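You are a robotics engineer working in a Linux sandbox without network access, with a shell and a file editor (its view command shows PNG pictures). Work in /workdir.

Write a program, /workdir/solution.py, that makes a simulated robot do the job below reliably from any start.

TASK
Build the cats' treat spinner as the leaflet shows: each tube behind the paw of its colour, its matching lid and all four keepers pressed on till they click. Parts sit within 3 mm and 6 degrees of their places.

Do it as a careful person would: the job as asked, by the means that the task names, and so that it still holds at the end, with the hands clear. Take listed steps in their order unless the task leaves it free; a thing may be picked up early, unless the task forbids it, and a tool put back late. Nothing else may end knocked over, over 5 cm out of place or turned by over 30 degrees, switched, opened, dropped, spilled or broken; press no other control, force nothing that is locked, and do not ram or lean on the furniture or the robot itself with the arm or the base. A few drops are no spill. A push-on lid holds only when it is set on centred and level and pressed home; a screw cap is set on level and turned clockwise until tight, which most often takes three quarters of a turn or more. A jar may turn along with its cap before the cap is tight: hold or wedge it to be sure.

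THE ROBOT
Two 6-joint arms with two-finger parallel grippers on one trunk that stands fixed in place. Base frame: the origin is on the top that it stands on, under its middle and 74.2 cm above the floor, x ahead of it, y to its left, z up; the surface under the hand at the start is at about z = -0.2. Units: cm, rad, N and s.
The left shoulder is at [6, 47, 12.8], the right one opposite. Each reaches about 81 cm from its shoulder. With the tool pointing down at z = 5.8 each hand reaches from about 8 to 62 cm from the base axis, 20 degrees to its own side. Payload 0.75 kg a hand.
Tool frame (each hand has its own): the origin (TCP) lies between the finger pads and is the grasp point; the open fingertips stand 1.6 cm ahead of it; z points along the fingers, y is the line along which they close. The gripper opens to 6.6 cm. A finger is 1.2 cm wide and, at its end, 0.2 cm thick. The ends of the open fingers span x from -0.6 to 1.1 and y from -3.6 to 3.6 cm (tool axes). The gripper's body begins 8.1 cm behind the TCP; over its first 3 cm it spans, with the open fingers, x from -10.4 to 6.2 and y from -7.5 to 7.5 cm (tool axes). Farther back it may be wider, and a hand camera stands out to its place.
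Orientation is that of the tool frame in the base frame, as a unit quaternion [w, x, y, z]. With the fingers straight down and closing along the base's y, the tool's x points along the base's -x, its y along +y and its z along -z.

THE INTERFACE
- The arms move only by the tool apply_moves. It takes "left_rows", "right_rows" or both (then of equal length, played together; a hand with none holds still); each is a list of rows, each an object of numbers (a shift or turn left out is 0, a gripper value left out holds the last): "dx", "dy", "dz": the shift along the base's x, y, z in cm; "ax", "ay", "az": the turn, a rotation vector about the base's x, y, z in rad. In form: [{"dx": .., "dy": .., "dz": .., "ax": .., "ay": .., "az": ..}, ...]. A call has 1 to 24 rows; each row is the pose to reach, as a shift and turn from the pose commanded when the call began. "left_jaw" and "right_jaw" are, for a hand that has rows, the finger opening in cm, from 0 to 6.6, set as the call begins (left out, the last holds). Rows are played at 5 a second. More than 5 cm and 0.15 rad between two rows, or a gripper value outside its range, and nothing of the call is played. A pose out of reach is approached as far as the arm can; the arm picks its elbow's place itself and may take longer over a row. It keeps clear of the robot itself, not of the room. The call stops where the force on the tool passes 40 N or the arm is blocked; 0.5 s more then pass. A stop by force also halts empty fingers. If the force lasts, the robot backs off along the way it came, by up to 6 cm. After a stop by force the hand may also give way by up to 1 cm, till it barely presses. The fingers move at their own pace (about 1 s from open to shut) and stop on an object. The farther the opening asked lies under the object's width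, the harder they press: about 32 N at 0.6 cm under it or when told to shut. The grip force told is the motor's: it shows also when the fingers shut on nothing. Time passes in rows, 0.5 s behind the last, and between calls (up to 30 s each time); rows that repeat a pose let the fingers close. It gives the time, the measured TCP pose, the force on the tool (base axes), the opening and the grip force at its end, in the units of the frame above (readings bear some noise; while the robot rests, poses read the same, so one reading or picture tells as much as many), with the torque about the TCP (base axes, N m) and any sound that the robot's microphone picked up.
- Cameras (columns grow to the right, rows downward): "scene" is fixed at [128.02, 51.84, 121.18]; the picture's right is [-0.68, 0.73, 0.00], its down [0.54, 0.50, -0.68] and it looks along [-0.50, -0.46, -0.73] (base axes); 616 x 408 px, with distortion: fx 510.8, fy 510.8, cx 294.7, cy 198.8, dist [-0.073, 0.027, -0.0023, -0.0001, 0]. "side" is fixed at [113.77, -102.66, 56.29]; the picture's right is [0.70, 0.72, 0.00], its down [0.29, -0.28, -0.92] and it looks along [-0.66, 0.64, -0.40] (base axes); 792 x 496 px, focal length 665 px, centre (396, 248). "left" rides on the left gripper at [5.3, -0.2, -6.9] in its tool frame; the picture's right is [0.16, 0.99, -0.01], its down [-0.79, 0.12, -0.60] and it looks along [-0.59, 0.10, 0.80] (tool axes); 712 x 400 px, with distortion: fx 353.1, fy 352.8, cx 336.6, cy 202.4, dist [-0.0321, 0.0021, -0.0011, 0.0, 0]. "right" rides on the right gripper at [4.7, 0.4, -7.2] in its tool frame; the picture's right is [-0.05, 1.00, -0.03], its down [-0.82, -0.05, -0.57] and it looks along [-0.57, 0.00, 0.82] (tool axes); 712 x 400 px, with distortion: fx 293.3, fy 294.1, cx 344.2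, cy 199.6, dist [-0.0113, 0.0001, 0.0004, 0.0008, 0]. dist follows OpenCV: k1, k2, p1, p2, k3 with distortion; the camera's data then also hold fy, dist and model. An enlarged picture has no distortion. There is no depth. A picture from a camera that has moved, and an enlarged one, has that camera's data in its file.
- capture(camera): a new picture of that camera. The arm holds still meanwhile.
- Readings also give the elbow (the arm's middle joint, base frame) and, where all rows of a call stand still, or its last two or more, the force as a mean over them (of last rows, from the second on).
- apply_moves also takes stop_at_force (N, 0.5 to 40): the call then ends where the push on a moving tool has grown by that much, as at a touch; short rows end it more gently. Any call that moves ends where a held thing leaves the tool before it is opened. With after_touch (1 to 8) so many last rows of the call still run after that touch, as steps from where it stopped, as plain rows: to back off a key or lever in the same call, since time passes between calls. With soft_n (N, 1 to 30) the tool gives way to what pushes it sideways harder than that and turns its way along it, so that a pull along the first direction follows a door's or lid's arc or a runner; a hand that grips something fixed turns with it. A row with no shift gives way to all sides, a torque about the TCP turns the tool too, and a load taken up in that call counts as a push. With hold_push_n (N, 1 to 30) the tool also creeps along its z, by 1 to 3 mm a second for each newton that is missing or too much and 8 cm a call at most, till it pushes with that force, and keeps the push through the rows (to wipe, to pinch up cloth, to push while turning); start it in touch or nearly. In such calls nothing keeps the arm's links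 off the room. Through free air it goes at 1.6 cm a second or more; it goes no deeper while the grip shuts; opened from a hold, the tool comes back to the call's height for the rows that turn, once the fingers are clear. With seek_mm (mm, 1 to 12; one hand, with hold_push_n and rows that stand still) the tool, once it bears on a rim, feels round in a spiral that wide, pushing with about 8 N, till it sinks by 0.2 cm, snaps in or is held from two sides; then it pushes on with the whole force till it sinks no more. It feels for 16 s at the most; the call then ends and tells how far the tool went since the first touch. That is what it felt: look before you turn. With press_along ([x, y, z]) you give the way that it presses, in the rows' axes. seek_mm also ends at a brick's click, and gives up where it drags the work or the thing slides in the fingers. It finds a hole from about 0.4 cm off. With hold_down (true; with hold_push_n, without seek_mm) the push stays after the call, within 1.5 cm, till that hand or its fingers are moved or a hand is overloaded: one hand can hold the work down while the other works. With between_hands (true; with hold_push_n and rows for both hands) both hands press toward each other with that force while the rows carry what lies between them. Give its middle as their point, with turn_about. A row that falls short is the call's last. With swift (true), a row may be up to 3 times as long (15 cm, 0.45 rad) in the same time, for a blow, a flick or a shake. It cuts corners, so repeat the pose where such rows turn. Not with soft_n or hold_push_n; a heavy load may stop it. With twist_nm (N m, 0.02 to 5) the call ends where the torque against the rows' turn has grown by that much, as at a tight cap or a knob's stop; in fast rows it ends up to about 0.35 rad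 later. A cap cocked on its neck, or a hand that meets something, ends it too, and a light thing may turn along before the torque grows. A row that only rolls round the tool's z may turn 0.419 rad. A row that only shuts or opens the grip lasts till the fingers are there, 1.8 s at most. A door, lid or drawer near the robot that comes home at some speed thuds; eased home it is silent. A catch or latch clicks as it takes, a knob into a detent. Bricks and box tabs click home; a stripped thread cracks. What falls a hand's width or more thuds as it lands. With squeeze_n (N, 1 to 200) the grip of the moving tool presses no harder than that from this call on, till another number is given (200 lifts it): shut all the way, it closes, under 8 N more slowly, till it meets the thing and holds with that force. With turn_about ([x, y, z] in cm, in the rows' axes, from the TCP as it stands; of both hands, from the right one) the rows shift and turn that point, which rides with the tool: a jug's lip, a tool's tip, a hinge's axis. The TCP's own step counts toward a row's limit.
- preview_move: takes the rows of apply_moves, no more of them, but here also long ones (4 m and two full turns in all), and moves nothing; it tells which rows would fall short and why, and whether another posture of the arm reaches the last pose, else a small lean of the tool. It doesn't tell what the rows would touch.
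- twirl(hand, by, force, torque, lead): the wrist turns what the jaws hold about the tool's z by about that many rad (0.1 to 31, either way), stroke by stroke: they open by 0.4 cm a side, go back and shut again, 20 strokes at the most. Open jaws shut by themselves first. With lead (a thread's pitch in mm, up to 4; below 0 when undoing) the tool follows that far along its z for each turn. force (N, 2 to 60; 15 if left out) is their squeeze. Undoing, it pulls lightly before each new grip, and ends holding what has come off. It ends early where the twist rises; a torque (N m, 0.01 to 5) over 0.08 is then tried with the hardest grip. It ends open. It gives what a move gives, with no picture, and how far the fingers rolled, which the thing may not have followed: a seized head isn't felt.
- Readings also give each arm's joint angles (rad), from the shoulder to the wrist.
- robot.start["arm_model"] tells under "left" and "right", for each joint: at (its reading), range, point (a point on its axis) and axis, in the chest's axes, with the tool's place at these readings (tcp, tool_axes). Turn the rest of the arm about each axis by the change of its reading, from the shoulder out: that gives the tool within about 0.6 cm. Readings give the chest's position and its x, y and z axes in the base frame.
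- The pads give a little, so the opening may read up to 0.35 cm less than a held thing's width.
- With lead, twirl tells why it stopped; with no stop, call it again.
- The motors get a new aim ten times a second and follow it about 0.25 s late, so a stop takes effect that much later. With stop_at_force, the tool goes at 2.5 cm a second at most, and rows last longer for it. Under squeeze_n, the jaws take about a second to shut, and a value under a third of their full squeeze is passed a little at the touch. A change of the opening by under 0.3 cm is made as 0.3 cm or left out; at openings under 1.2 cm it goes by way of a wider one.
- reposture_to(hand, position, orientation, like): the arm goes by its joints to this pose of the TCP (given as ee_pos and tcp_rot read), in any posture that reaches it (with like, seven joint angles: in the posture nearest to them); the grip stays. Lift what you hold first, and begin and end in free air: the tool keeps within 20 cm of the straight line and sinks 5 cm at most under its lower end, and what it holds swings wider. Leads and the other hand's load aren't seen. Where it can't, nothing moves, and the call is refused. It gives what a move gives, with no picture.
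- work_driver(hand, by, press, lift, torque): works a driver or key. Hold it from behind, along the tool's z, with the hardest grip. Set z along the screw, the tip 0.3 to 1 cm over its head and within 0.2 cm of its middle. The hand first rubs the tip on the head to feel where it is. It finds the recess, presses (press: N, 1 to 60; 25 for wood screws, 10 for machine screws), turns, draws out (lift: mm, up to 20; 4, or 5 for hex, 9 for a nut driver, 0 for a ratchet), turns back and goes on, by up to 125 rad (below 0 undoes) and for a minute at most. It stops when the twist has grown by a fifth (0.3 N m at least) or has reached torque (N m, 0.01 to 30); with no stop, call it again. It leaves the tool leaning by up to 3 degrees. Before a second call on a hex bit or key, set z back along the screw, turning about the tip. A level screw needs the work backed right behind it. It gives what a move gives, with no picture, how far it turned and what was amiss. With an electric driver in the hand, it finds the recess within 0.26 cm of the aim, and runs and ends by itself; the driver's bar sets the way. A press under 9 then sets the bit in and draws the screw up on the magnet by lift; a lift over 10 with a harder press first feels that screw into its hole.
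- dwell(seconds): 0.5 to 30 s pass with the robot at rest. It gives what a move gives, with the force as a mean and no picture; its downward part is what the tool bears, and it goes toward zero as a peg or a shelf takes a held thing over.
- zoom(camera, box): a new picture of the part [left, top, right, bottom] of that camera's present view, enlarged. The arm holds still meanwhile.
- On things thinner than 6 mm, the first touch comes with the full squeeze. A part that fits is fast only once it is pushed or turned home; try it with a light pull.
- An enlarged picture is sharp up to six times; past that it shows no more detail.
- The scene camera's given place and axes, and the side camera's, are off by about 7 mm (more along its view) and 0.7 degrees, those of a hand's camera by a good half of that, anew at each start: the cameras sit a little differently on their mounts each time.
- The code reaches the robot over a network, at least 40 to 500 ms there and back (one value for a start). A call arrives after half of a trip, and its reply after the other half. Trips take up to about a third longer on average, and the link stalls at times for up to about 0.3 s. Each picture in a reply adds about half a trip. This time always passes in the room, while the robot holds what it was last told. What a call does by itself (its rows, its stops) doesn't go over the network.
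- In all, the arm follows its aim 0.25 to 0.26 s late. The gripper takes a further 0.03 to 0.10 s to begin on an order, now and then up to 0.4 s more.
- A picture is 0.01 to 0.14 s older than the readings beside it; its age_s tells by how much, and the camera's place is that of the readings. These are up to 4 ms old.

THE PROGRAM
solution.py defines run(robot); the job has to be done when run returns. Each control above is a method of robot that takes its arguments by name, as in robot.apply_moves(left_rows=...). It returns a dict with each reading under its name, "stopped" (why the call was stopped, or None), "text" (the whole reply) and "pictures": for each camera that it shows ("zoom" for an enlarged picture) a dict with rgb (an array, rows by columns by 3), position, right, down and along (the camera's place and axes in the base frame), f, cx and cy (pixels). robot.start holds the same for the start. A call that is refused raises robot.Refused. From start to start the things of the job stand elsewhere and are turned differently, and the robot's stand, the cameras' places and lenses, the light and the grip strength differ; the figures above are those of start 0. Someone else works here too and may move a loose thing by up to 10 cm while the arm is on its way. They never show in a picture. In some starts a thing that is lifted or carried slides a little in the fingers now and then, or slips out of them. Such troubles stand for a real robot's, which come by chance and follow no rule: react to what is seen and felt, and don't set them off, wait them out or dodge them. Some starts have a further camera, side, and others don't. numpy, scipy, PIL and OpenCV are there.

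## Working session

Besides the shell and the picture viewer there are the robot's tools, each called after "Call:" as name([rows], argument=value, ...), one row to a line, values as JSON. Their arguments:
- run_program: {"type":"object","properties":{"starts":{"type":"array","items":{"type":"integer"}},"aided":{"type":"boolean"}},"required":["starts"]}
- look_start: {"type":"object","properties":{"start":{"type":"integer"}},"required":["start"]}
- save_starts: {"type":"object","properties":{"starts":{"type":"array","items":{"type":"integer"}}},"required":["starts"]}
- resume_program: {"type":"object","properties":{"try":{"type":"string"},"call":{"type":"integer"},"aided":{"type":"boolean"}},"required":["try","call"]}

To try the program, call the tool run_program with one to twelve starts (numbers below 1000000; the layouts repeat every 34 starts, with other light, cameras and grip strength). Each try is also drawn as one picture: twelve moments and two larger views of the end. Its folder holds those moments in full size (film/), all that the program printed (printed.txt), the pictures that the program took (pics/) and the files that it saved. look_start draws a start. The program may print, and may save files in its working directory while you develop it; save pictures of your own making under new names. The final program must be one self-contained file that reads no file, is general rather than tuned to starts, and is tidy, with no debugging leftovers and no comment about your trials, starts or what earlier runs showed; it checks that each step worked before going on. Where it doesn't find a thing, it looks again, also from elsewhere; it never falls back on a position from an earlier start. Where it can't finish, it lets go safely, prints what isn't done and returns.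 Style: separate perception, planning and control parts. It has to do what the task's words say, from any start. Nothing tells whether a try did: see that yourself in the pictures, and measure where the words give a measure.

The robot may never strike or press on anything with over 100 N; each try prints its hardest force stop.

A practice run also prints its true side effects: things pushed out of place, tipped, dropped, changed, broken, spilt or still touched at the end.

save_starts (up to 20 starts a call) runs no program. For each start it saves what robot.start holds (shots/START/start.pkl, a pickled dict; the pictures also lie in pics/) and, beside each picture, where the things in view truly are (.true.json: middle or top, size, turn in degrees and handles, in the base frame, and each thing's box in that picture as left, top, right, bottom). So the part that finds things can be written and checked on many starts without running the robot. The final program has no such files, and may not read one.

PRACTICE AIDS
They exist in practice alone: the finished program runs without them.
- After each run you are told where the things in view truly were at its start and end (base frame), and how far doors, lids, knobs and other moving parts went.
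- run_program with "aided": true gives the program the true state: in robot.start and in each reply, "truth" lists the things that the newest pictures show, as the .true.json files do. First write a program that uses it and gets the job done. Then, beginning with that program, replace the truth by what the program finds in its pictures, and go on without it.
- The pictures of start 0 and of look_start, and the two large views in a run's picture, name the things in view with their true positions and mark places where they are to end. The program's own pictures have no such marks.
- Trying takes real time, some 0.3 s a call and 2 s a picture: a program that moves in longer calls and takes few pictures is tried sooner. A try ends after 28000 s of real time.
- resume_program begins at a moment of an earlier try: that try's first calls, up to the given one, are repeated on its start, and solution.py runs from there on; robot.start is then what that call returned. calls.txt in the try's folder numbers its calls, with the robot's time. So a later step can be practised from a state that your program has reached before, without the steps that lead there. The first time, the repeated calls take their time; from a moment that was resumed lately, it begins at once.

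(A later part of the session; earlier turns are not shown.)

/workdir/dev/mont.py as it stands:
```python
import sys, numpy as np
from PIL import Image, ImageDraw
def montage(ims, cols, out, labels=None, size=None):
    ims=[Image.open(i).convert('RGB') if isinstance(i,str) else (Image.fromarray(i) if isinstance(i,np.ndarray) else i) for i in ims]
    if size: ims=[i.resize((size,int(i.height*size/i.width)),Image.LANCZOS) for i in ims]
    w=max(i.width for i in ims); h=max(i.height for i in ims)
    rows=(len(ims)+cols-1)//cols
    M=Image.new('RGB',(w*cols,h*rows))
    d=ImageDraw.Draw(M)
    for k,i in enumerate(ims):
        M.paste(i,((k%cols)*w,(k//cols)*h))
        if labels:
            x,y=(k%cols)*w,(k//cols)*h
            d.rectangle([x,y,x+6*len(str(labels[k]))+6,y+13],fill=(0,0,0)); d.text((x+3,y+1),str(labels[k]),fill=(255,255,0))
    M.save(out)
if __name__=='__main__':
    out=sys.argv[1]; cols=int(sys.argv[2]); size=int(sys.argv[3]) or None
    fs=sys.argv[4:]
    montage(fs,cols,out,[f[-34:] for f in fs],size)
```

Call:
run_program(starts=[0], aided=true)

```text
start 0: the program ran to its end; ended at 2 s after 9 calls; force stops 0; side effects: none; picture: runs/003_start0/film.png
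truly, at the start (base frame, cm): spinner board middle [50.0, -9.1, 1.0], turned 90.0 degrees; slotted upright middle [53.3, -47.0, 6.4], turned -83.0 degrees; slotted upright middle [51.1, -38.6, 6.4], turned -85.0 degrees; slotted upright middle [51.9, -35.0, 6.4], turned -83.0 degrees; slotted upright middle [51.1, -28.9, 6.4], turned -83.0 degrees; treat tube middle [52.8, 24.2, 5.0], turned -78.0 degrees; treat tube middle [48.6, 15.5, 5.0], turned 90.0 degrees; treat tube middle [48.6, 30.9, 5.0], turned 7.0 degrees; black keeper middle [64.2, -45.7, 1.7], turned 97.0 degrees; black keeper middle [63.4, -39.7, 1.7], turned 97.0 degrees; black keeper middle [60.1, -35.1, 1.6], turned -160.0 degrees; black keeper middle [62.0, -27.6, 1.7], turned -71.0 degrees; tube lid middle [60.8, 24.6, 0.9], turned 50.0 degrees; tube lid middle [60.6, 17.3, 0.9], turned -59.0 degrees; tube lid middle [58.7, 36.3, 0.9], turned -157.0 degrees; green shorts middle [33.7, -70.2, 3.4], its own corners (two of the hem, then the upper outer ends) [[29.9, -75.2, 0.3], [40.8, -72.8, 0.3], [42.6, -75.0, 2.7], [29.8, -79.5, 0.7]], the middle of its top edge [42.3, -70.7, 4.7], 20% lying open
truly, at the end (base frame, cm): spinner board middle [50.0, -9.1, 1.0], turned 90.0 degrees; slotted upright middle [53.3, -47.0, 6.4], turned -83.0 degrees; slotted upright middle [51.1, -38.6, 6.4], turned -85.0 degrees; slotted upright middle [51.9, -35.0, 6.4], turned -83.0 degrees; slotted upright middle [51.1, -28.9, 6.4], turned -83.0 degrees; treat tube middle [52.8, 24.2, 5.0], turned -78.0 degrees; treat tube middle [48.6, 15.5, 5.0], turned 90.0 degrees; treat tube middle [48.6, 30.9, 5.0], turned 7.0 degrees; black keeper middle [64.2, -45.7, 1.7], turned 97.0 degrees; black keeper middle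 [63.4, -39.7, 1.7], turned 97.0 degrees; black keeper middle [60.1, -35.1, 1.6], turned -160.0 degrees; black keeper middle [62.0, -27.6, 1.7], turned -71.0 degrees; tube lid middle [60.8, 24.6, 0.9], turned 50.0 degrees; tube lid middle [60.6, 17.3, 0.9], turned -59.0 degrees; tube lid middle [58.7, 36.3, 0.9], turned -157.0 degrees; green shorts middle [33.7, -70.2, 3.4], its own corners (two of the hem, then the upper outer ends) [[29.9, -75.2, 0.3], [40.8, -72.8, 0.3], [42.6, -75.0, 2.7], [29.8, -79.5, 0.7]], the middle of its top edge [42.3, -70.7, 4.7], 20% lying open
 56.29]), 'right': array([0.6963, 0.7177, 0.    ]), 'down': array([ 0.2858, -0.2773, -0.9173]), 'along': array([-0.6584,  0.6388, -0.3982]), 'f': 3298.5, 'cx': -764.6, 'cy': 362.1, 'age_s': 0.097, 'rgb': (496, 792, 3)}
[{"name": "spinner board", "centre": [50.0, -9.1, 1.0], "size": [25.6, 12.3, 2.5], "yaw": 90.0, "tilt": 0, "foot_top_z": [-0.2, 2.3]}, {"name": "slotted upright", "centre": [53.3, -47.0, 6.4], "size": [1.3, 3.4, 12.3], "yaw": -83.0, "tilt": 0, "foot_top_z": [0.3, 12.6]}, {"name": "slotted upright", "centre": [51.1, -38.6, 6.4], "size": [1.3, 3.4, 12.3], "yaw": -85.0, "tilt": 0, "foot_top_z": [0.3, 12.6]}, {"name": "slotted upright", "centre": [51.9, -35.0, 6.4], "size": [1.3, 3.4, 12.3], "yaw": -83.0, "tilt": 0, "foot_top_z": [0.3, 12.6]}, {"name": "slotted upright", "centre": [51.1, -28.9, 6.4], "size": [1.3, 3.4, 12.3], "yaw": -83.0, "tilt": 0, "foot_top_z": [0.3, 12.6]}, {"name": "treat tube", "centre": [52.8, 24.2, 5.0], "size": [6.5, 3.6, 9.5], "yaw": -78.0, "tilt": 0, "foot_top_z": [0.3, 9.8]}, {"name": "treat tube", "centre": [48.6, 15.5, 5.0], "size": [6.5, 3.6, 9.5], "yaw": 90.0, "tilt": 0, "foot_top_z": [0.3, 9.8]}, {"name": "treat tube", "centre": [48.6, 30.9, 5.0], "size":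 [6.5, 3.6, 9.5], "yaw": 7.0, "tilt": 0, "foot_top_z": [0.3, 9.8]}, {"name": "black keeper", "centre": [64.2, -45.7, 1.7], "size": [1.9, 4.0, 2.8], "yaw": 97.0, "tilt": 0, "foot_top_z": [0.4, 3.1]}, {"name": "black keeper", "centre": [63.4, -39.7, 1.7], "size": [1.9, 4.0, 2.8], "yaw": 97.0, "tilt": 0, "foot_top_z": [0.4, 3.1]}, {"name": "black keeper", "centre": [60.1, -35.1, 1.6], "size": [1.9, 4.0, 2.8], "yaw": -160.0, "tilt": 0, "foot_top_z": [0.3, 3.0]}, {"name": "black keeper", "centre": [62.0, -27.6, 1.7], "size": [1.9, 4.0, 2.8], "yaw": -71.0, "tilt": 0, "foot_top_z": [0.4, 3.1]}, {"name": "tube lid", "centre": [60.8, 24.6, 0.9], "size": [4.3, 4.3, 1.2], "yaw": 50.0, "tilt": 0, "foot_top_z": [0.3, 1.5]}, {"name": "tube lid", "centre": [60.6, 17.3, 0.9], "size": [4.3, 4.3, 1.2], "yaw": -59.0, "tilt": 0, "foot_top_z": [0.3, 1.5]}, {"name": "tube lid", "centre": [58.7, 36.3, 0.9], "size": [4.3, 4.3, 1.2], "yaw": -157.0, "tilt": 0, "foot_top_z": [0.3, 1.5]}, {"name": "green shorts", "centre": [33.7, -70.2, 3.4], "corners": [[24.1, -64.9, 1.7], [22.1, -80.6, 1.2], [46.6, -78.6, 1.9], [48.6, -62.8, 4.5]], "top_z": 9.7, "own_corners": [[29.9, -75.2, 0.3], [40.8, -72.8, 0.3], [42.6, -75.0, 2.7], [29.8, -79.5, 0.7]], "lies_open": 0.2, "neck": [42.3, -70.7, 4.7]}]
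```

```bash
cd /workdir; ls -R runs/003_start0; head -c 3500 runs/003_start0/printed.txt; cat runs/003_start0/calls.txt; python3 dev/mont.py view/m1.png 2 0 runs/003_start0/pics/00[2-5]*.png;  python3 dev/mont.py view/m2.png 2 0 runs/003_start0/pics/00[6-9]*.png
```

```text
runs/003_start0:
calls.txt
film
film.png
pics
printed.txt
solution.py

runs/003_start0/film:
00_0s.png
01_0s.png
02_0s.png
03_0s.png
04_0s.png
05_0s.png
06_2s.png
07_2s.png
08_2s.png
09_2s.png
10_2s.png
11_2s.png

runs/003_start0/pics:
000_left.json
000_left.png
000_right.json
000_right.png
000_scene.json
000_scene.png
000_side.json
000_side.png
001_zoom.json
001_zoom.png
002_zoom.json
002_zoom.png
003_zoom.json
003_zoom.png
004_zoom.json
004_zoom.png
005_zoom.json
005_zoom.png
006_zoom.json
006_zoom.png
007_zoom.json
007_zoom.png
008_zoom.json
008_zoom.png
009_zoom.json
009_zoom.png
['Refused', 'start']
0 0.6736271381378174 {'position': array([ 113.77, -102.66,   56.29]), 'right': array([0.6963, 0.7177, 0.    ]), 'down': array([ 0.2858, -0.2773, -0.9173]), 'along': array([-0.6584,  0.6388, -0.3982]), 'f': 1649.3, 'cx': 386.1, 'cy': 367.0, 'age_s': 0.069, 'rgb': (496, 792, 3)}
2.48 times; it has an f, cx and cy of its own
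dict_keys(['stopped', 'text', '2.48 times; it has an f, cx and cy of its own', 'truth', 'pictures'])
1 0.44829630851745605 {'position': array([ 113.77, -102.66,   56.29]), 'right': array([0.6963, 0.7177, 0.    ]), 'down': array([ 0.2858, -0.2773, -0.9173]), 'along': array([-0.6584,  0.6388, -0.3982]), 'f': 3665.0, 'cx': 677.1, 'cy': 677.9, 'age_s': 0.116, 'rgb': (496, 792, 3)}
2 0.45448875427246094 {'position': array([ 113.77, -102.66,   56.29]), 'right': array([0.6963, 0.7177, 0.    ]), 'down': array([ 0.2858, -0.2773, -0.9173]), 'along': array([-0.6584,  0.6388, -0.3982]), 'f': 3472.1, 'cx': 166.3, 'cy': 720.5, 'age_s': 0.095, 'rgb': (496, 792, 3)}
3 0.4388387203216553 {'position': array([ 113.77, -102.66,   56.29]), 'right': array([0.6963, 0.7177, 0.    ]), 'down': array([ 0.2858, -0.2773, -0.9173]), 'along': array([-0.6584,  0.6388, -0.3982]), 'f': 3665.0, 'cx': 566.8, 'cy': 264.5, 'age_s': 0.075, 'rgb': (496, 792, 3)}
4 0.43103742599487305 {'position': array([ 113.77, -102.66,   56.29]), 'right': array([0.6963, 0.7177, 0.    ]), 'down': array([ 0.2858, -0.2773, -0.9173]), 'along': array([-0.6584,  0.6388, -0.3982]), 'f': 3665.0, 'cx': 70.8, 'cy': 374.8, 'age_s': 0.055, 'rgb': (496, 792, 3)}
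5 0.4793858528137207 {'position': array([ 113.77, -102.66,   56.29]), 'right': array([0.6963, 0.7177, 0.    ]), 'down': array([ 0.2858, -0.2773, -0.9173]), 'along': array([-0.6584,  0.6388, -0.3982]), 'f': 1940.3, 'cx': 253.0, 'cy': 23.3, 'age_s': 0.091, 'rgb': (496, 792, 3)}
6 0.4505040645599365 {'position': array([ 113.77, -102.66,   56.29]), 'right': array([0.6963, 0.7177, 0.    ]), 'down': array([ 0.2858, -0.2773, -0.9173]), 'along': array([-0.6584,  0.6388, -0.3982]), 'f': 3880.6, 'cx': -65.0, 'cy': -420.1, 'age_s': 0.071, 'rgb': (496, 792, 3)}
7 0.5012760162353516 {'position': array([ 113.77, -102.66,   56.29]), 'right': array([0.6963, 0.7177, 0.    ]), 'down': array([ 0.2858, -0.2773, -0.9173]), 'along': array([-0.6584,  0.6388, -0.3982]), 'f': 3665.0, 'cx': -314.9, 'cy': 71.6, 'age_s': 0.117, 'rgb': (496, 792, 3)}
8 0.4768180847167969 {'position': array([ 113.77, -102.66,   56.29]), 'right': array([0.6963, 0.7177, 0.    ]), 'down': array([ 0.2858, -0.2773, -0.9173]), 'along': array([-0.6584,  0.6388, -0.3982]), 'f': 3298.5, 'cx': -764.6, 'cy': 362.1, 'age_s': 0.097, 'rgb': (496, 792, 3)}
[{"name": "spinner board", "centre": [50.0, -9.1, 1.0], "size": [25.6, 12.3, 2.5], "yaw": 90.0, "tilt": 0, "foot_top_z": [-0.2, 2.3]}, {"name": "slotted upright", "centre": [53.3, -47.0, 6.4], "size": [1.3, 3.4, 12.3], "yaw": -83.0, "tilt": 0, "foot_top_z": [0.3, 12.6]}, {"name": "slotted upright", "centre": [51.1, -38.6, 6.4], "size": [1.3, 3.4, 12.3], "yaw": -85.0, "tilt": 0, "foot_top_z": [0.3, 12.6]}, {"name": "slotted upright", "centre": [51.9, -35.0, 6.4], "size": [1.3, 3.4, 12.3], "yaw": -83.0, "tilt": 0, "foot_top_z": [0.3, 12.6]}, {"name": "slotted upright", "centre": [51.1, -28.9, 6.4], "size": [1.3, 3.4, 12.3], "yaw": -83.0, "tilt": 0, "foot_top_z": [0.3, 12.6]}, {"name":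 "treat tube", "centre": [52.8, 24.2, 5.0], "size": [6.5, 3.6, 9.5], "yaw": -78.0, "tilt": 0, "foot_top_z": [0.3, 9.8]}, {"name": "treat1 0.1 s zoom
2 0.3 s zoom
3 0.4 s zoom
4 0.6 s zoom
5 0.8 s zoom
6 1.0 s zoom
7 1.1 s zoom
8 1.3 s zoom
9 1.5 s zoom
```

View /workdir/view/m1.png

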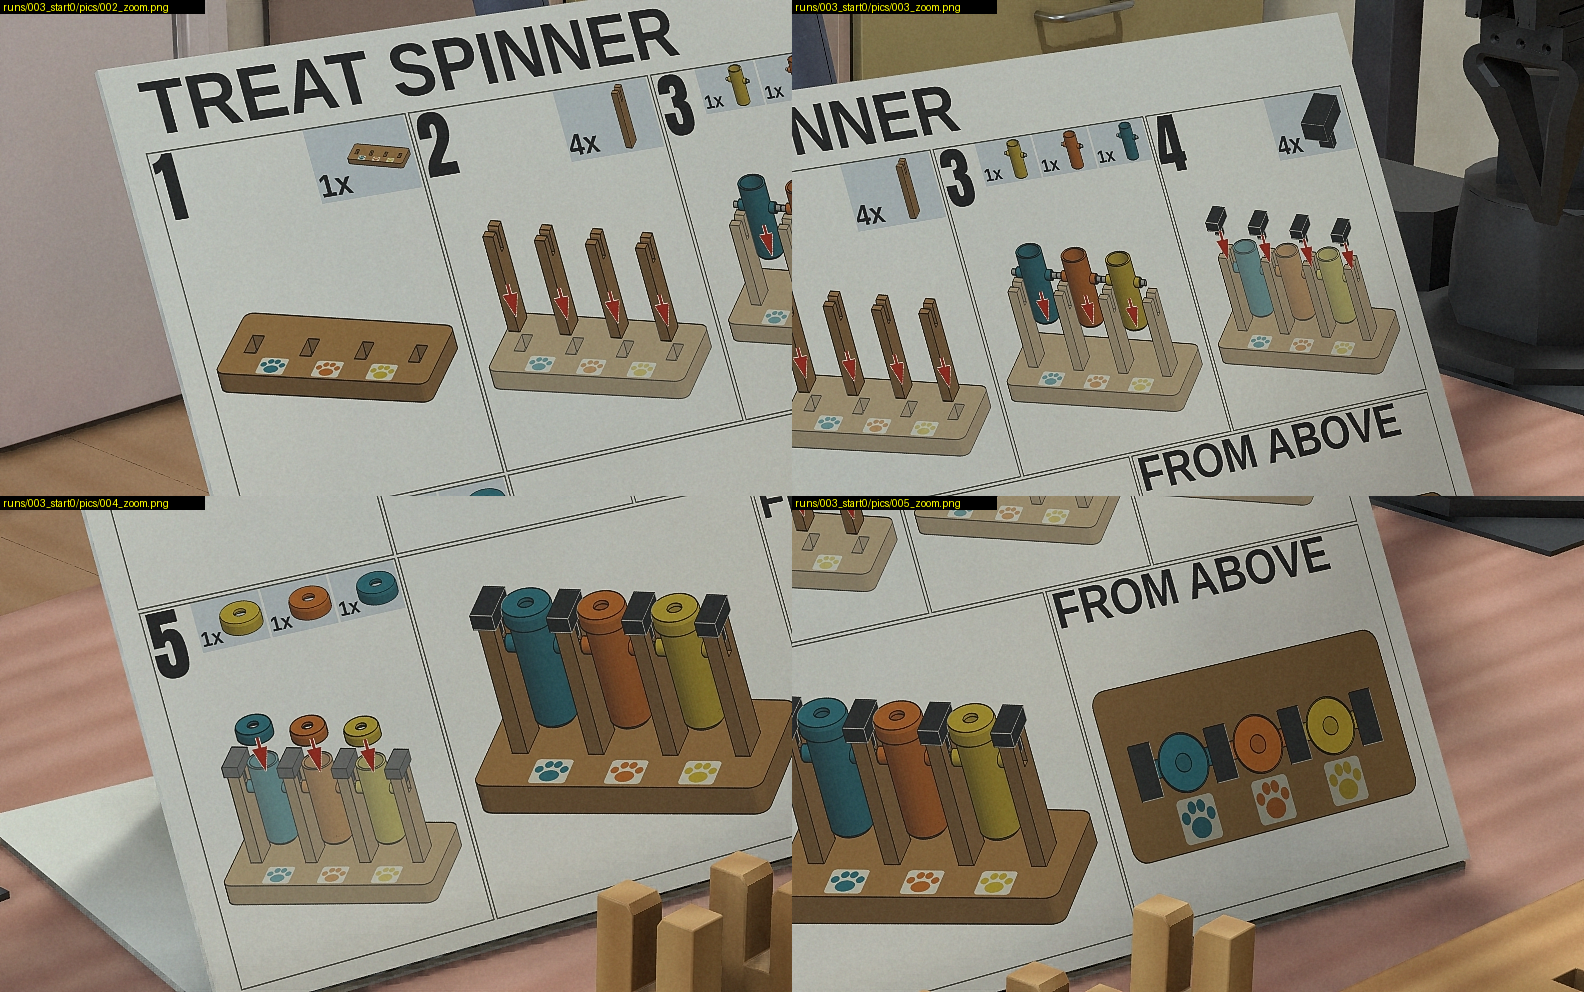

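View /workdir/view/m2.png

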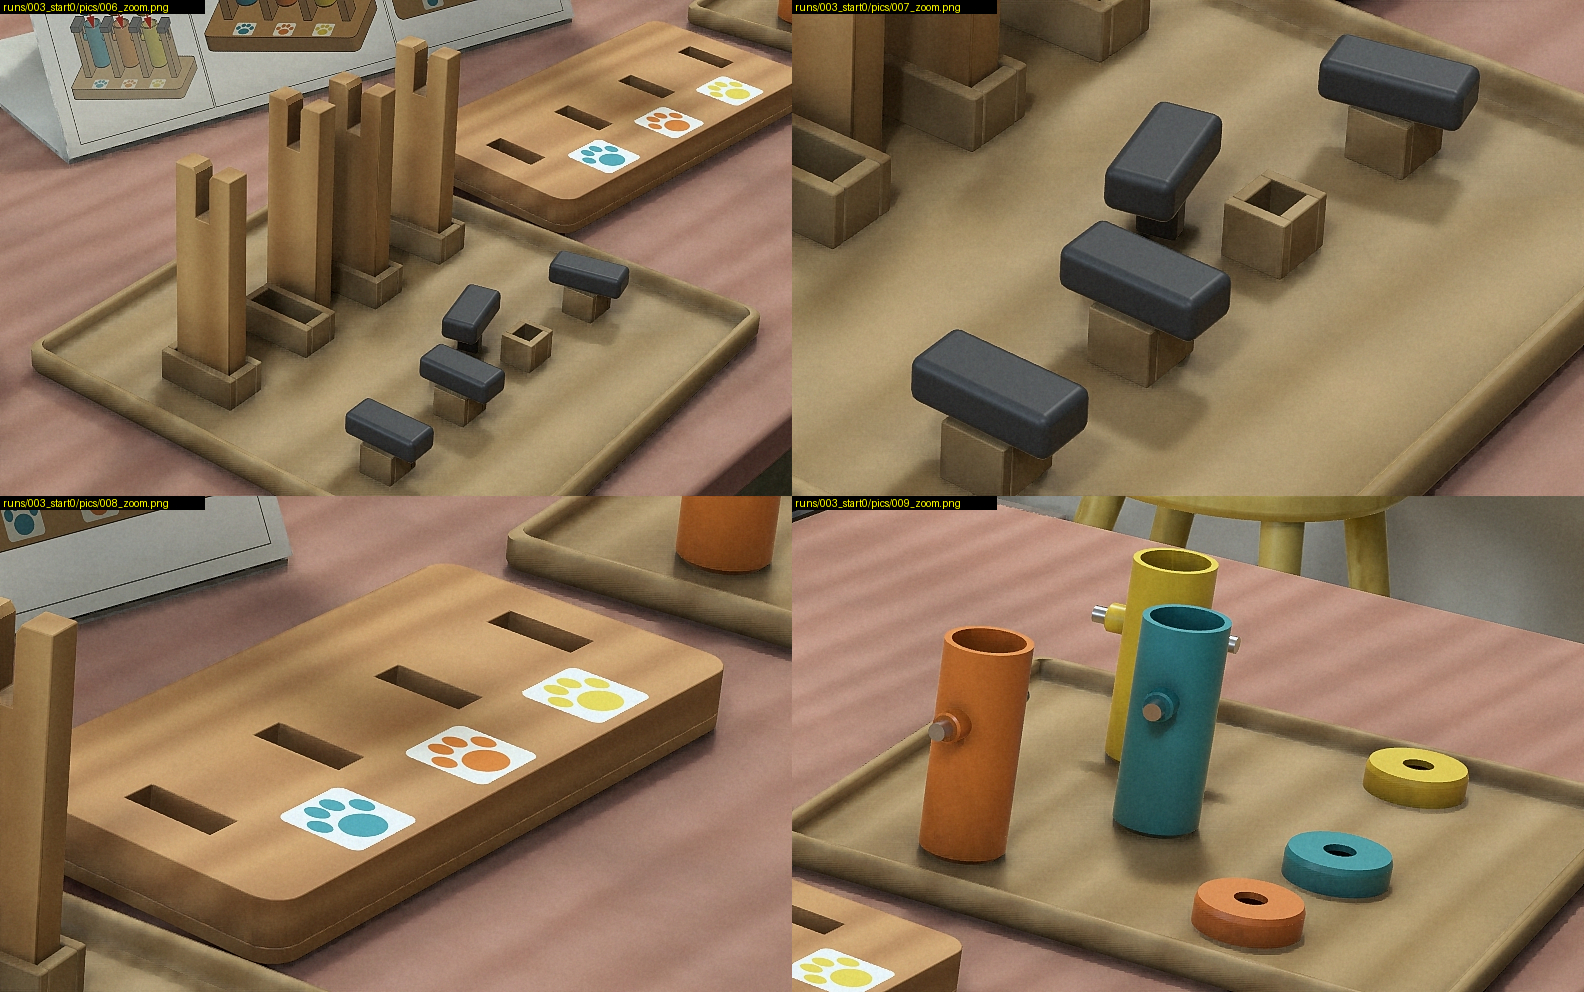

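```bash
cd /workdir; cat > dev/truth.py <<'E'
import json,glob,numpy as np
def all_truth(s):
    out=[]
    for f in sorted(glob.glob(f'/workdir/shots/{s}/pics/*.true.json')):
        for t in json.load(open(f))['things']:
            if not any(o['name']==t['name'] and o.get('centre')==t.get('centre') for o in out): out.append(t)
    return out
E
python3 - <<'E'
import sys; sys.path.insert(0,'dev')
from truth import *
import cv2
from mont import montage
ims=[]
for s in range(34):
    T=all_truth(s)
    im=np.full((200,440,3),255,np.uint8)
    def P(x,y): return (int((y+75)*3.2),int((x-15)*3.2))
    for x in range(20,80,10): cv2.line(im,P(x,-80),P(x,70),(225,225,225),1)
    for y in range(-70,70,10): cv2.line(im,P(10,y),P(90,y),(225,225,225) if y else (150,150,150),1)
    for t in T:
        if 'size' not in t: continue
        c=t['centre'];a=np.radians(t.get('yaw',0));sx,sy=t['size'][:2]
        R=np.array([[np.cos(a),-np.sin(a)],[np.sin(a),np.cos(a)]])
        pts=[P(*(np.array(c[:2])+R@np.array([i*sx/2,j*sy/2]))) for i,j in[(1,1),(1,-1),(-1,-1),(-1,1)]]
        col={'spinner board':(200,100,0),'slotted upright':(150,100,0),'treat tube':(0,150,150),'black keeper':(0,0,0),'tube lid':(255,0,0)}.get(t['name'],(120,120,255))
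        cv2.polylines(im,[np.array(pts)],True,col,1,cv2.LINE_AA)
    ims.append(im)
    g=lambda n:[t for t in T if t['name']==n]
    print(s,[len(g(n)) for n in['slotted upright','treat tube','black keeper','tube lid']],[g(n)[0]['size'] for n in['spinner board','slotted upright','treat tube','black keeper','tube lid']],'tilts',[(t['name'],t['tilt']) for t in T if t.get('tilt',0)>0], [(t['centre'],t['size'],t['yaw']) for t in g('treat spinner leaflet')], g('spinner board')[0]['foot_top_z'])
montage(ims,4,'view/m1.png',list(range(34)))
print([t for t in all_truth(13) if 'tray' in t['name']])
E
```

```text
0 [4, 3, 4, 3] [[25.6, 12.3, 2.5], [1.3, 3.4, 12.3], [6.5, 3.6, 9.5], [1.9, 4.0, 2.8], [4.3, 4.3, 1.2]] tilts [] [] [-0.2, 2.3]
1 [4, 3, 4, 3] [[28.6, 13.8, 2.8], [1.5, 3.8, 13.8], [7.3, 4.0, 10.6], [2.1, 4.5, 3.1], [4.8, 4.8, 1.4]] tilts [('black keeper', 4)] [] [-0.6, 2.1]
2 [4, 3, 4, 3] [[26.6, 12.8, 2.6], [1.4, 3.5, 12.8], [6.8, 3.7, 9.9], [2.0, 4.1, 2.9], [4.4, 4.4, 1.3]] tilts [] [([17.4, -2.1, 11.8], [40.4, 18.5, 25.5], 79.0)] [-1.0, 1.6]
3 [4, 3, 4, 3] [[29.0, 14.0, 2.8], [1.5, 3.9, 14.0], [7.4, 4.1, 10.7], [2.1, 4.5, 3.1], [4.8, 4.8, 1.4]] tilts [] [([15.8, 1.5, 12.6], [40.9, 18.8, 25.9], 91.0)] [-0.3, 2.5]
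4 [4, 3, 4, 3] [[28.3, 13.6, 2.7], [1.5, 3.8, 13.6], [7.2, 4.0, 10.5], [2.1, 4.4, 3.0], [4.7, 4.7, 1.4]] tilts [('black keeper', 6)] [([19.8, -0.9, 12.0], [39.6, 18.2, 25.0], 104.0)] [-0.5, 2.3]
5 [4, 3, 4, 3] [[27.4, 13.2, 2.6], [1.4, 3.6, 13.2], [7.0, 3.8, 10.1], [2.0, 4.3, 2.9], [4.6, 4.6, 1.3]] tilts [('black keeper', 4), ('black keeper', 4)] [([20.5, -16.7, 11.6], [39.7, 18.2, 25.1], 85.0)] [-0.9, 1.7]
6 [4, 3, 4, 3] [[26.4, 12.7, 2.5], [1.4, 3.5, 12.7], [6.7, 3.7, 9.8], [2.0, 4.1, 2.8], [4.4, 4.4, 1.3]] tilts [('black keeper', 7)] [] [-0.8, 1.7]
7 [4, 3, 4, 3] [[26.4, 12.7, 2.5], [1.4, 3.5, 12.7], [6.7, 3.7, 9.8], [2.0, 4.1, 2.8], [4.4, 4.4, 1.3]] tilts [] [] [-1.0, 1.6]
8 [4, 3, 4, 3] [[28.3, 13.6, 2.7], [1.5, 3.8, 13.6], [7.2, 4.0, 10.5], [2.1, 4.4, 3.0], [4.7, 4.7, 1.4]] tilts [('black keeper', 4)] [([25.3, -3.5, 11.9], [39.1, 17.9, 24.7], 90.0)] [-0.5, 2.2]
9 [4, 3, 4, 3] [[26.9, 12.9, 2.6], [1.4, 3.6, 12.9], [6.8, 3.8, 10.0], [2.0, 4.2, 2.9], [4.5, 4.5, 1.3]] tilts [] [([20.9, -7.0, 11.6], [38.9, 17.8, 24.6], 78.0)] [-0.7, 1.9]
10 [4, 3, 4, 3] [[25.0, 12.1, 2.4], [1.3, 3.3, 12.1], [6.4, 3.5, 9.3], [1.9, 3.9, 2.7], [4.2, 4.2, 1.2]] tilts [] [([19.0, -13.3, 11.8], [39.7, 18.2, 25.1], 80.0)] [-0.7, 1.7]
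11 [4, 3, 4, 3] [[27.3, 13.2, 2.6], [1.4, 3.6, 13.2], [7.0, 3.8, 10.1], [2.0, 4.3, 2.9], [4.6, 4.6, 1.3]] tilts [('black keeper', 5)] [] [-0.3, 2.3]
12 [4, 3, 4, 3] [[26.7, 12.8, 2.6], [1.4, 3.6, 12.8], [6.8, 3.8, 9.9], [2.0, 4.1, 2.9], [4.4, 4.4, 1.3]] tilts [('black keeper', 3)] [([23.0, -11.2, 11.6], [39.2, 18.0, 24.7], 94.0)] [-0.8, 1.8]
13 [4, 3, 4, 3] [[28.3, 13.6, 2.7], [1.5, 3.8, 13.6], [7.2, 4.0, 10.5], [2.1, 4.4, 3.0], [4.7, 4.7, 1.4]] tilts [] [] [-0.8, 1.9]
14 [4, 3, 4, 3] [[25.3, 12.2, 2.4], [1.3, 3.4, 12.2], [6.5, 3.6, 9.4], [1.9, 3.9, 2.7], [4.2, 4.2, 1.2]] tilts [] [] [-0.6, 1.9]
15 [4, 3, 4, 3] [[29.0, 14.0, 2.8], [1.5, 3.9, 14.0], [7.4, 4.1, 10.7], [2.1, 4.5, 3.1], [4.8, 4.8, 1.4]] tilts [('black keeper', 5), ('black keeper', 5)] [([22.1, -16.2, 12.2], [38.8, 17.8, 24.5], 87.0)] [0.0, 2.7]
16 [4, 3, 4, 3] [[28.7, 13.8, 2.8], [1.5, 3.8, 13.8], [7.3, 4.0, 10.6], [2.1, 4.5, 3.1], [4.8, 4.8, 1.4]] tilts [('black keeper', 4)] [([22.3, 1.0, 12.5], [39.8, 18.3, 25.2], 93.0)] [-0.1, 2.7]
17 [4, 3, 4, 3] [[26.5, 12.8, 2.6], [1.4, 3.5, 12.8], [6.8, 3.7, 9.8], [2.0, 4.1, 2.8], [4.4, 4.4, 1.3]] tilts [] [([16.7, -9.7, 12.7], [40.7, 18.6, 25.7], 91.0)] [-0.1, 2.5]
18 [4, 3, 4, 3] [[27.9, 13.4, 2.7], [1.4, 3.7, 13.4], [7.1, 3.9, 10.3], [2.1, 4.3, 3.0], [4.6, 4.6, 1.3]] tilts [('black keeper', 5), ('black keeper', 4)] [] [-0.5, 2.2]
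19 [4, 3, 4, 3] [[27.4, 13.2, 2.6], [1.4, 3.6, 13.2], [7.0, 3.9, 10.1], [2.0, 4.3, 2.9], [4.6, 4.6, 1.3]] tilts [('black keeper', 4)] [([21.3, -2.6, 12.5], [40.2, 18.4, 25.4], 90.0)] [-0.2, 2.4]
20 [4, 3, 4, 3] [[27.6, 13.3, 2.7], [1.4, 3.7, 13.3], [7.0, 3.9, 10.2], [2.0, 4.3, 3.0], [4.6, 4.6, 1.3]] tilts [('black keeper', 5)] [([17.3, -8.9, 12.0], [39.3, 18.0, 24.8], 93.0)] [-0.4, 2.2]
21 [4, 3, 4, 3] [[26.2, 12.6, 2.5], [1.4, 3.5, 12.6], [6.7, 3.7, 9.7], [1.9, 4.1, 2.8], [4.4, 4.4, 1.3]] tilts [('black keeper', 4)] [([20.5, -3.8, 12.7], [41.8, 19.1, 26.4], 88.0)] [-0.5, 2.0]
22 [4, 3, 4, 3] [[26.7, 12.8, 2.6], [1.4, 3.6, 12.8], [6.8, 3.8, 9.9], [2.0, 4.2, 2.9], [4.4, 4.4, 1.3]] tilts [] [([18.3, -16.3, 12.4], [41.6, 19.1, 26.3], 77.0)] [-0.7, 1.9]
23 [4, 3, 4, 3] [[25.6, 12.3, 2.5], [1.3, 3.4, 12.3], [6.5, 3.6, 9.5], [1.9, 4.0, 2.7], [4.3, 4.3, 1.2]] tilts [] [] [-1.0, 1.5]
24 [4, 3, 4, 3] [[26.3, 12.7, 2.5], [1.4, 3.5, 12.7], [6.7, 3.7, 9.7], [1.9, 4.1, 2.8], [4.4, 4.4, 1.3]] tilts [('black keeper', 6)] [([19.7, -13.6, 11.9], [39.5, 18.1, 24.9], 88.0)] [-0.6, 2.0]
25 [4, 3, 4, 3] [[27.0, 13.0, 2.6], [1.4, 3.6, 13.0], [6.9, 3.8, 10.0], [2.0, 4.2, 2.9], [4.5, 4.5, 1.3]] tilts [('black keeper', 4)] [([22.0, -8.5, 12.6], [41.2, 18.9, 26.0], 87.0)] [-0.4, 2.2]
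26 [4, 3, 4, 3] [[27.2, 13.1, 2.6], [1.4, 3.6, 13.1], [6.9, 3.8, 10.1], [2.0, 4.2, 2.9], [4.5, 4.5, 1.3]] tilts [('black keeper', 3)] [] [-0.9, 1.7]
27 [4, 3, 4, 3] [[28.3, 13.6, 2.7], [1.5, 3.8, 13.6], [7.2, 4.0, 10.5], [2.1, 4.4, 3.0], [4.7, 4.7, 1.4]] tilts [('black keeper', 4)] [] [-0.5, 2.2]
28 [4, 3, 4, 3] [[28.8, 13.9, 2.8], [1.5, 3.8, 13.9], [7.3, 4.1, 10.7], [2.1, 4.5, 3.1], [4.8, 4.8, 1.4]] tilts [('black keeper', 6), ('black keeper', 5)] [([18.8, -1.4, 11.6], [39.9, 18.3, 25.2], 87.0)] [-1.0, 1.8]
29 [4, 3, 4, 3] [[27.9, 13.4, 2.7], [1.4, 3.7, 13.4], [7.1, 3.9, 10.3], [2.1, 4.3, 3.0], [4.7, 4.7, 1.3]] tilts [] [] [-0.8, 1.9]
30 [4, 3, 4, 3] [[28.3, 13.6, 2.7], [1.5, 3.8, 13.6], [7.2, 4.0, 10.5], [2.1, 4.4, 3.0], [4.7, 4.7, 1.4]] tilts [] [] [-0.3, 2.4]
31 [4, 3, 4, 3] [[26.4, 12.7, 2.5], [1.4, 3.5, 12.7], [6.7, 3.7, 9.8], [2.0, 4.1, 2.8], [4.4, 4.4, 1.3]] tilts [('black keeper', 5)] [] [-0.1, 2.4]
32 [4, 3, 4, 3] [[27.3, 13.1, 2.6], [1.4, 3.6, 13.1], [6.9, 3.8, 10.1], [2.0, 4.2, 2.9], [4.5, 4.5, 1.3]] tilts [] [] [-0.8, 1.9]
33 [4, 3, 4, 3] [[28.3, 13.6, 2.7], [1.5, 3.8, 13.6], [7.2, 4.0, 10.5], [2.1, 4.4, 3.0], [4.7, 4.7, 1.4]] tilts [('black keeper', 4)] [([19.9, 0.2, 11.9], [40.4, 18.5, 25.5], 89.0)] [-0.8, 1.9]
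[{'name': 'treat spinner tray', 'centre': [53.3, -40.0, 0.4], 'size': [30.4, 30.4, 2.4], 'yaw': 87.0, 'tilt': 0, 'foot_top_z': [-0.8, 1.6]}]
```

View /workdir/view/m1.png

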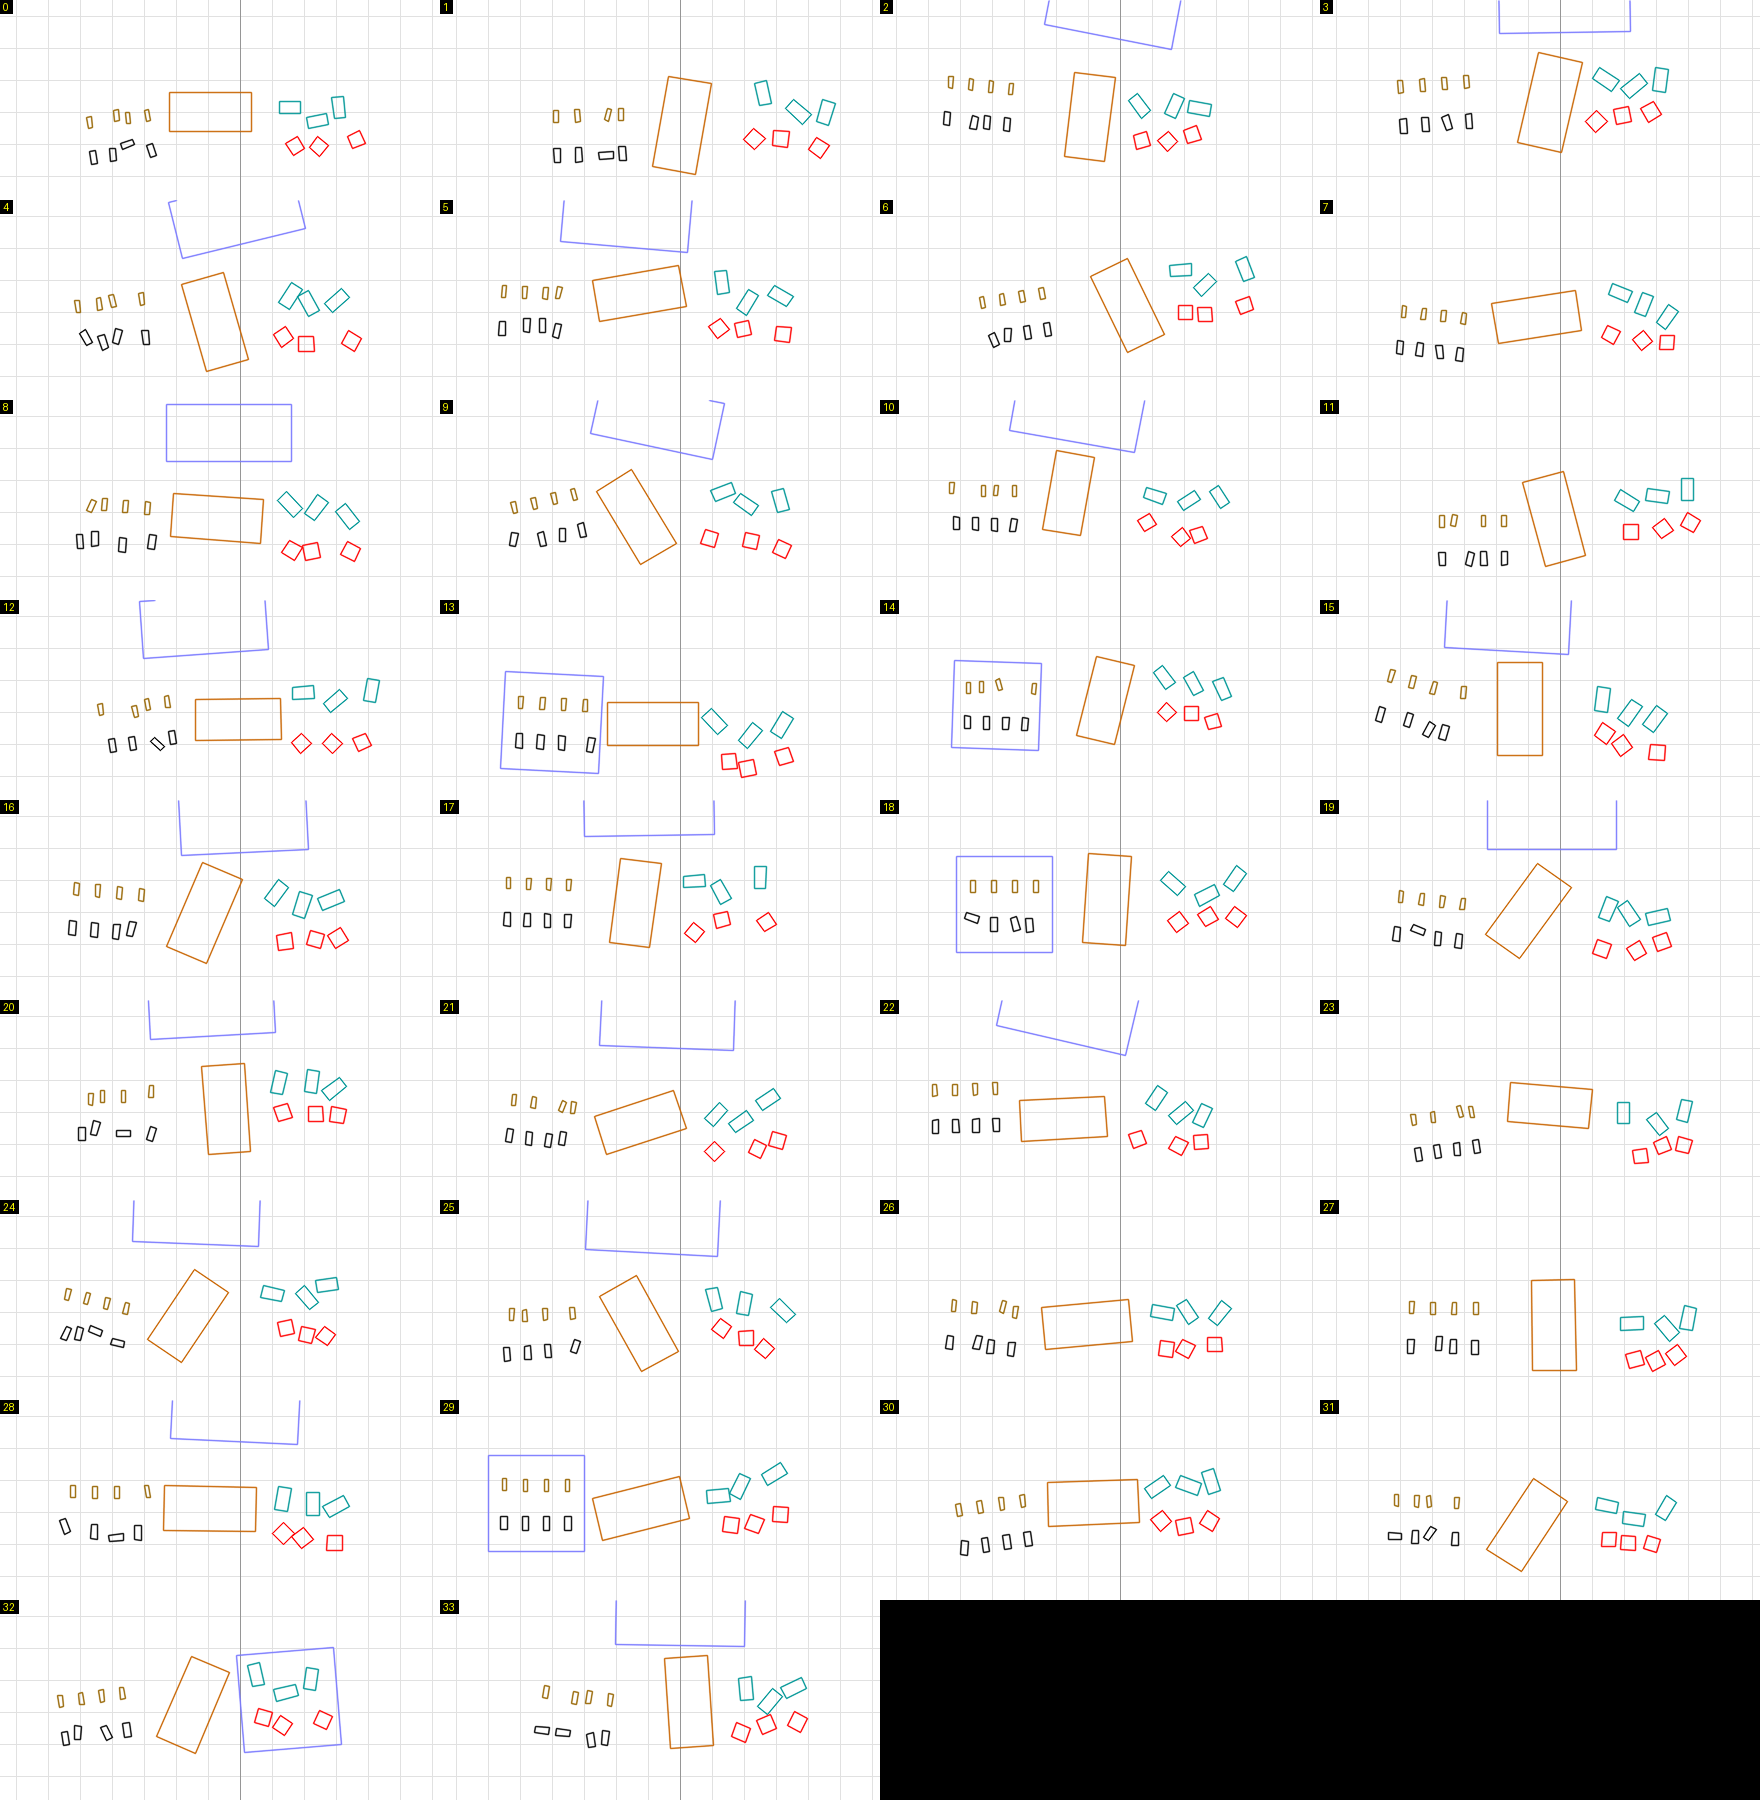

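```bash
cd /workdir; python3 - <<'E'
import pickle,numpy as np
from scipy.spatial.transform import Rotation as Ro
np.set_printoptions(precision=2,suppress=True,linewidth=200)
for s in range(0,34,2):
    d=pickle.load(open(f'shots/{s}/start.pkl','rb'))
    o=[]
    for h in['left','right']:
        q=d[h+'_tcp_rot'];R=Ro.from_quat(q[1:]+q[:1]).as_matrix();p=d['pictures'][h]
        o+=[R.T@(p['position']-d[h+'_ee_pos']),R.T@p['along'],R.T@p['right']]
    print(s,*o,d['pictures']['side']['position'])
E
cat > solution.py <<'E'
import numpy as np, time, json, os
def run(robot):
    print(os.getcwd(), os.cpu_count(), os.listdir('.'), os.path.exists('/workdir/dev'))
    for cam,box in [('side',[0,90,160,250]),('side',[470,20,600,180]),('scene',[175,0,255,70])]:
        robot.zoom(camera=cam,box=box)
    t=time.time()
    r=robot.apply_moves(right_rows=[{'dx':k*1.0,'dy':k*2.0,'dz':k*.5} for k in range(1,11)])
    print(time.time()-t, r['text'], list(r.keys()), list(r['pictures']))
    t=time.time()
    r=robot.apply_moves(right_rows=[{'az':k*0.14} for k in range(1,12)],right_jaw=2)
    print(time.time()-t, r['text'])
    t=time.time()
    r=robot.capture(camera='right')
    print(time.time()-t, r['text'], list(r.keys()))
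    r=robot.capture(camera='side')
    t=time.time()
    r=robot.preview_move(right_rows=[{'dx':30}])
    print(time.time()-t, r['text'], list(r.keys()))
    t=time.time(); a=np.random.rand(1000,1000); 
    for i in range(5): a@a
    print('cpu',time.time()-t)
E
```

```text
0 [ 5.39 -0.23 -6.97] [-0.59  0.1   0.8 ] [ 0.16  0.99 -0.01] [ 4.68  0.4  -7.2 ] [-0.57 -0.    0.82] [-0.04  1.   -0.03] [ 113.77 -102.66   56.29]
2 [ 5.68 -0.63 -7.24] [-0.59 -0.02  0.81] [0.06 1.   0.07] [ 5.44  0.38 -7.3 ] [-0.52 -0.05  0.86] [-0.04  1.    0.03] [103.24  91.61  60.16]
4 [ 4.71 -0.37 -6.85] [-0.64  0.02  0.77] [ 0.02  1.   -0.  ] [ 4.56 -0.07 -7.07] [-0.54 -0.1   0.84] [-0.16  0.99  0.01] [137.59 -74.2   40.19]
6 [ 4.78 -0.66 -7.07] [-0.57  0.01  0.82] [0.05 1.   0.03] [ 5.07  0.11 -6.97] [-0.55  0.03  0.83] [ 0.05  1.   -0.  ] [77.04 88.31 40.35]
8 [ 5.15 -0.34 -6.96] [-0.5   0.04  0.86] [ 0.08  1.   -0.01] [ 4.82  0.44 -6.71] [-0.62 -0.01  0.79] [0.03 1.   0.03] [110.57 -85.07  39.34]
10 [ 5.03  0.26 -7.  ] [-0.57  0.06  0.82] [ 0.06  1.   -0.03] [ 4.75  0.67 -7.2 ] [-0.57 -0.04  0.82] [-0.1   1.   -0.02] [ 86.66 -92.56  41.97]
12 [ 4.96 -0.39 -6.71] [-0.6   0.05  0.8 ] [ 0.07  1.   -0.01] [ 4.99  0.05 -6.72] [-0.63 -0.08  0.78] [-0.13  0.99 -0.  ] [160.14 -74.32  54.97]
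14 [ 4.62  0.04 -6.88] [-0.55  0.02  0.84] [0.08 1.   0.02] [ 4.91  0.2  -7.08] [-0.62 -0.07  0.78] [-0.11  0.99 -0.  ] [ 98.26 -76.98  46.73]
16 [ 5.25  0.3  -7.34] [-0.56  0.07  0.83] [ 0.12  0.99 -0.  ] [ 5.04  0.18 -6.93] [-0.52 -0.05  0.85] [-0.14  0.99 -0.03] [109.17 -79.51  40.93]
18 [ 4.84  0.37 -6.73] [-0.57  0.03  0.82] [-0.02  1.   -0.05] [ 4.84  0.89 -6.91] [-0.5  -0.07  0.86] [-0.    1.    0.08] [110.03  65.32  38.61]
20 [ 4.39  0.13 -6.69] [-0.55  0.09  0.83] [0.16 0.99 0.  ] [ 5.12  0.87 -6.75] [-0.59 -0.09  0.8 ] [-0.04  1.    0.08] [100.94  63.74  41.16]
22 [ 5.61 -0.15 -7.33] [-0.63  0.09  0.77] [ 0.06  1.   -0.07] [ 5.03  0.83 -7.18] [-0.54  0.02  0.84] [-0.11  0.99 -0.09] [  97.91 -172.51   59.7 ]
24 [ 4.98 -0.85 -6.78] [-0.54  0.07  0.84] [0.17 0.99 0.03] [ 4.67  0.59 -7.1 ] [-0.62 -0.03  0.79] [-0.01  1.    0.02] [  82.44 -133.14   47.84]
26 [ 5.3   0.16 -6.89] [-0.57 -0.01  0.82] [0.07 1.   0.06] [ 5.34  0.2  -7.14] [-0.51 -0.03  0.86] [-0.04  1.    0.01] [145.11 -71.24  59.18]
28 [ 5.44 -0.34 -6.94] [-0.57  0.07  0.82] [ 0.07  1.   -0.04] [ 5.29  0.26 -6.82] [-0.63 -0.08  0.77] [-0.12  0.99  0.  ] [114.01  86.59  59.52]
30 [ 5.15 -0.36 -7.16] [-0.64 -0.03  0.77] [0.07 0.99 0.1 ] [ 5.19 -0.17 -7.01] [-0.5  -0.04  0.86] [-0.07  1.    0.01] [ 75.83 114.06  52.47]
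32 [ 5.1  -0.15 -6.67] [-0.62  0.03  0.78] [0.05 1.   0.  ] [ 5.1   0.14 -7.05] [-0.63 -0.07  0.77] [-0.06  1.    0.05] [104.93  53.66  48.58]
```

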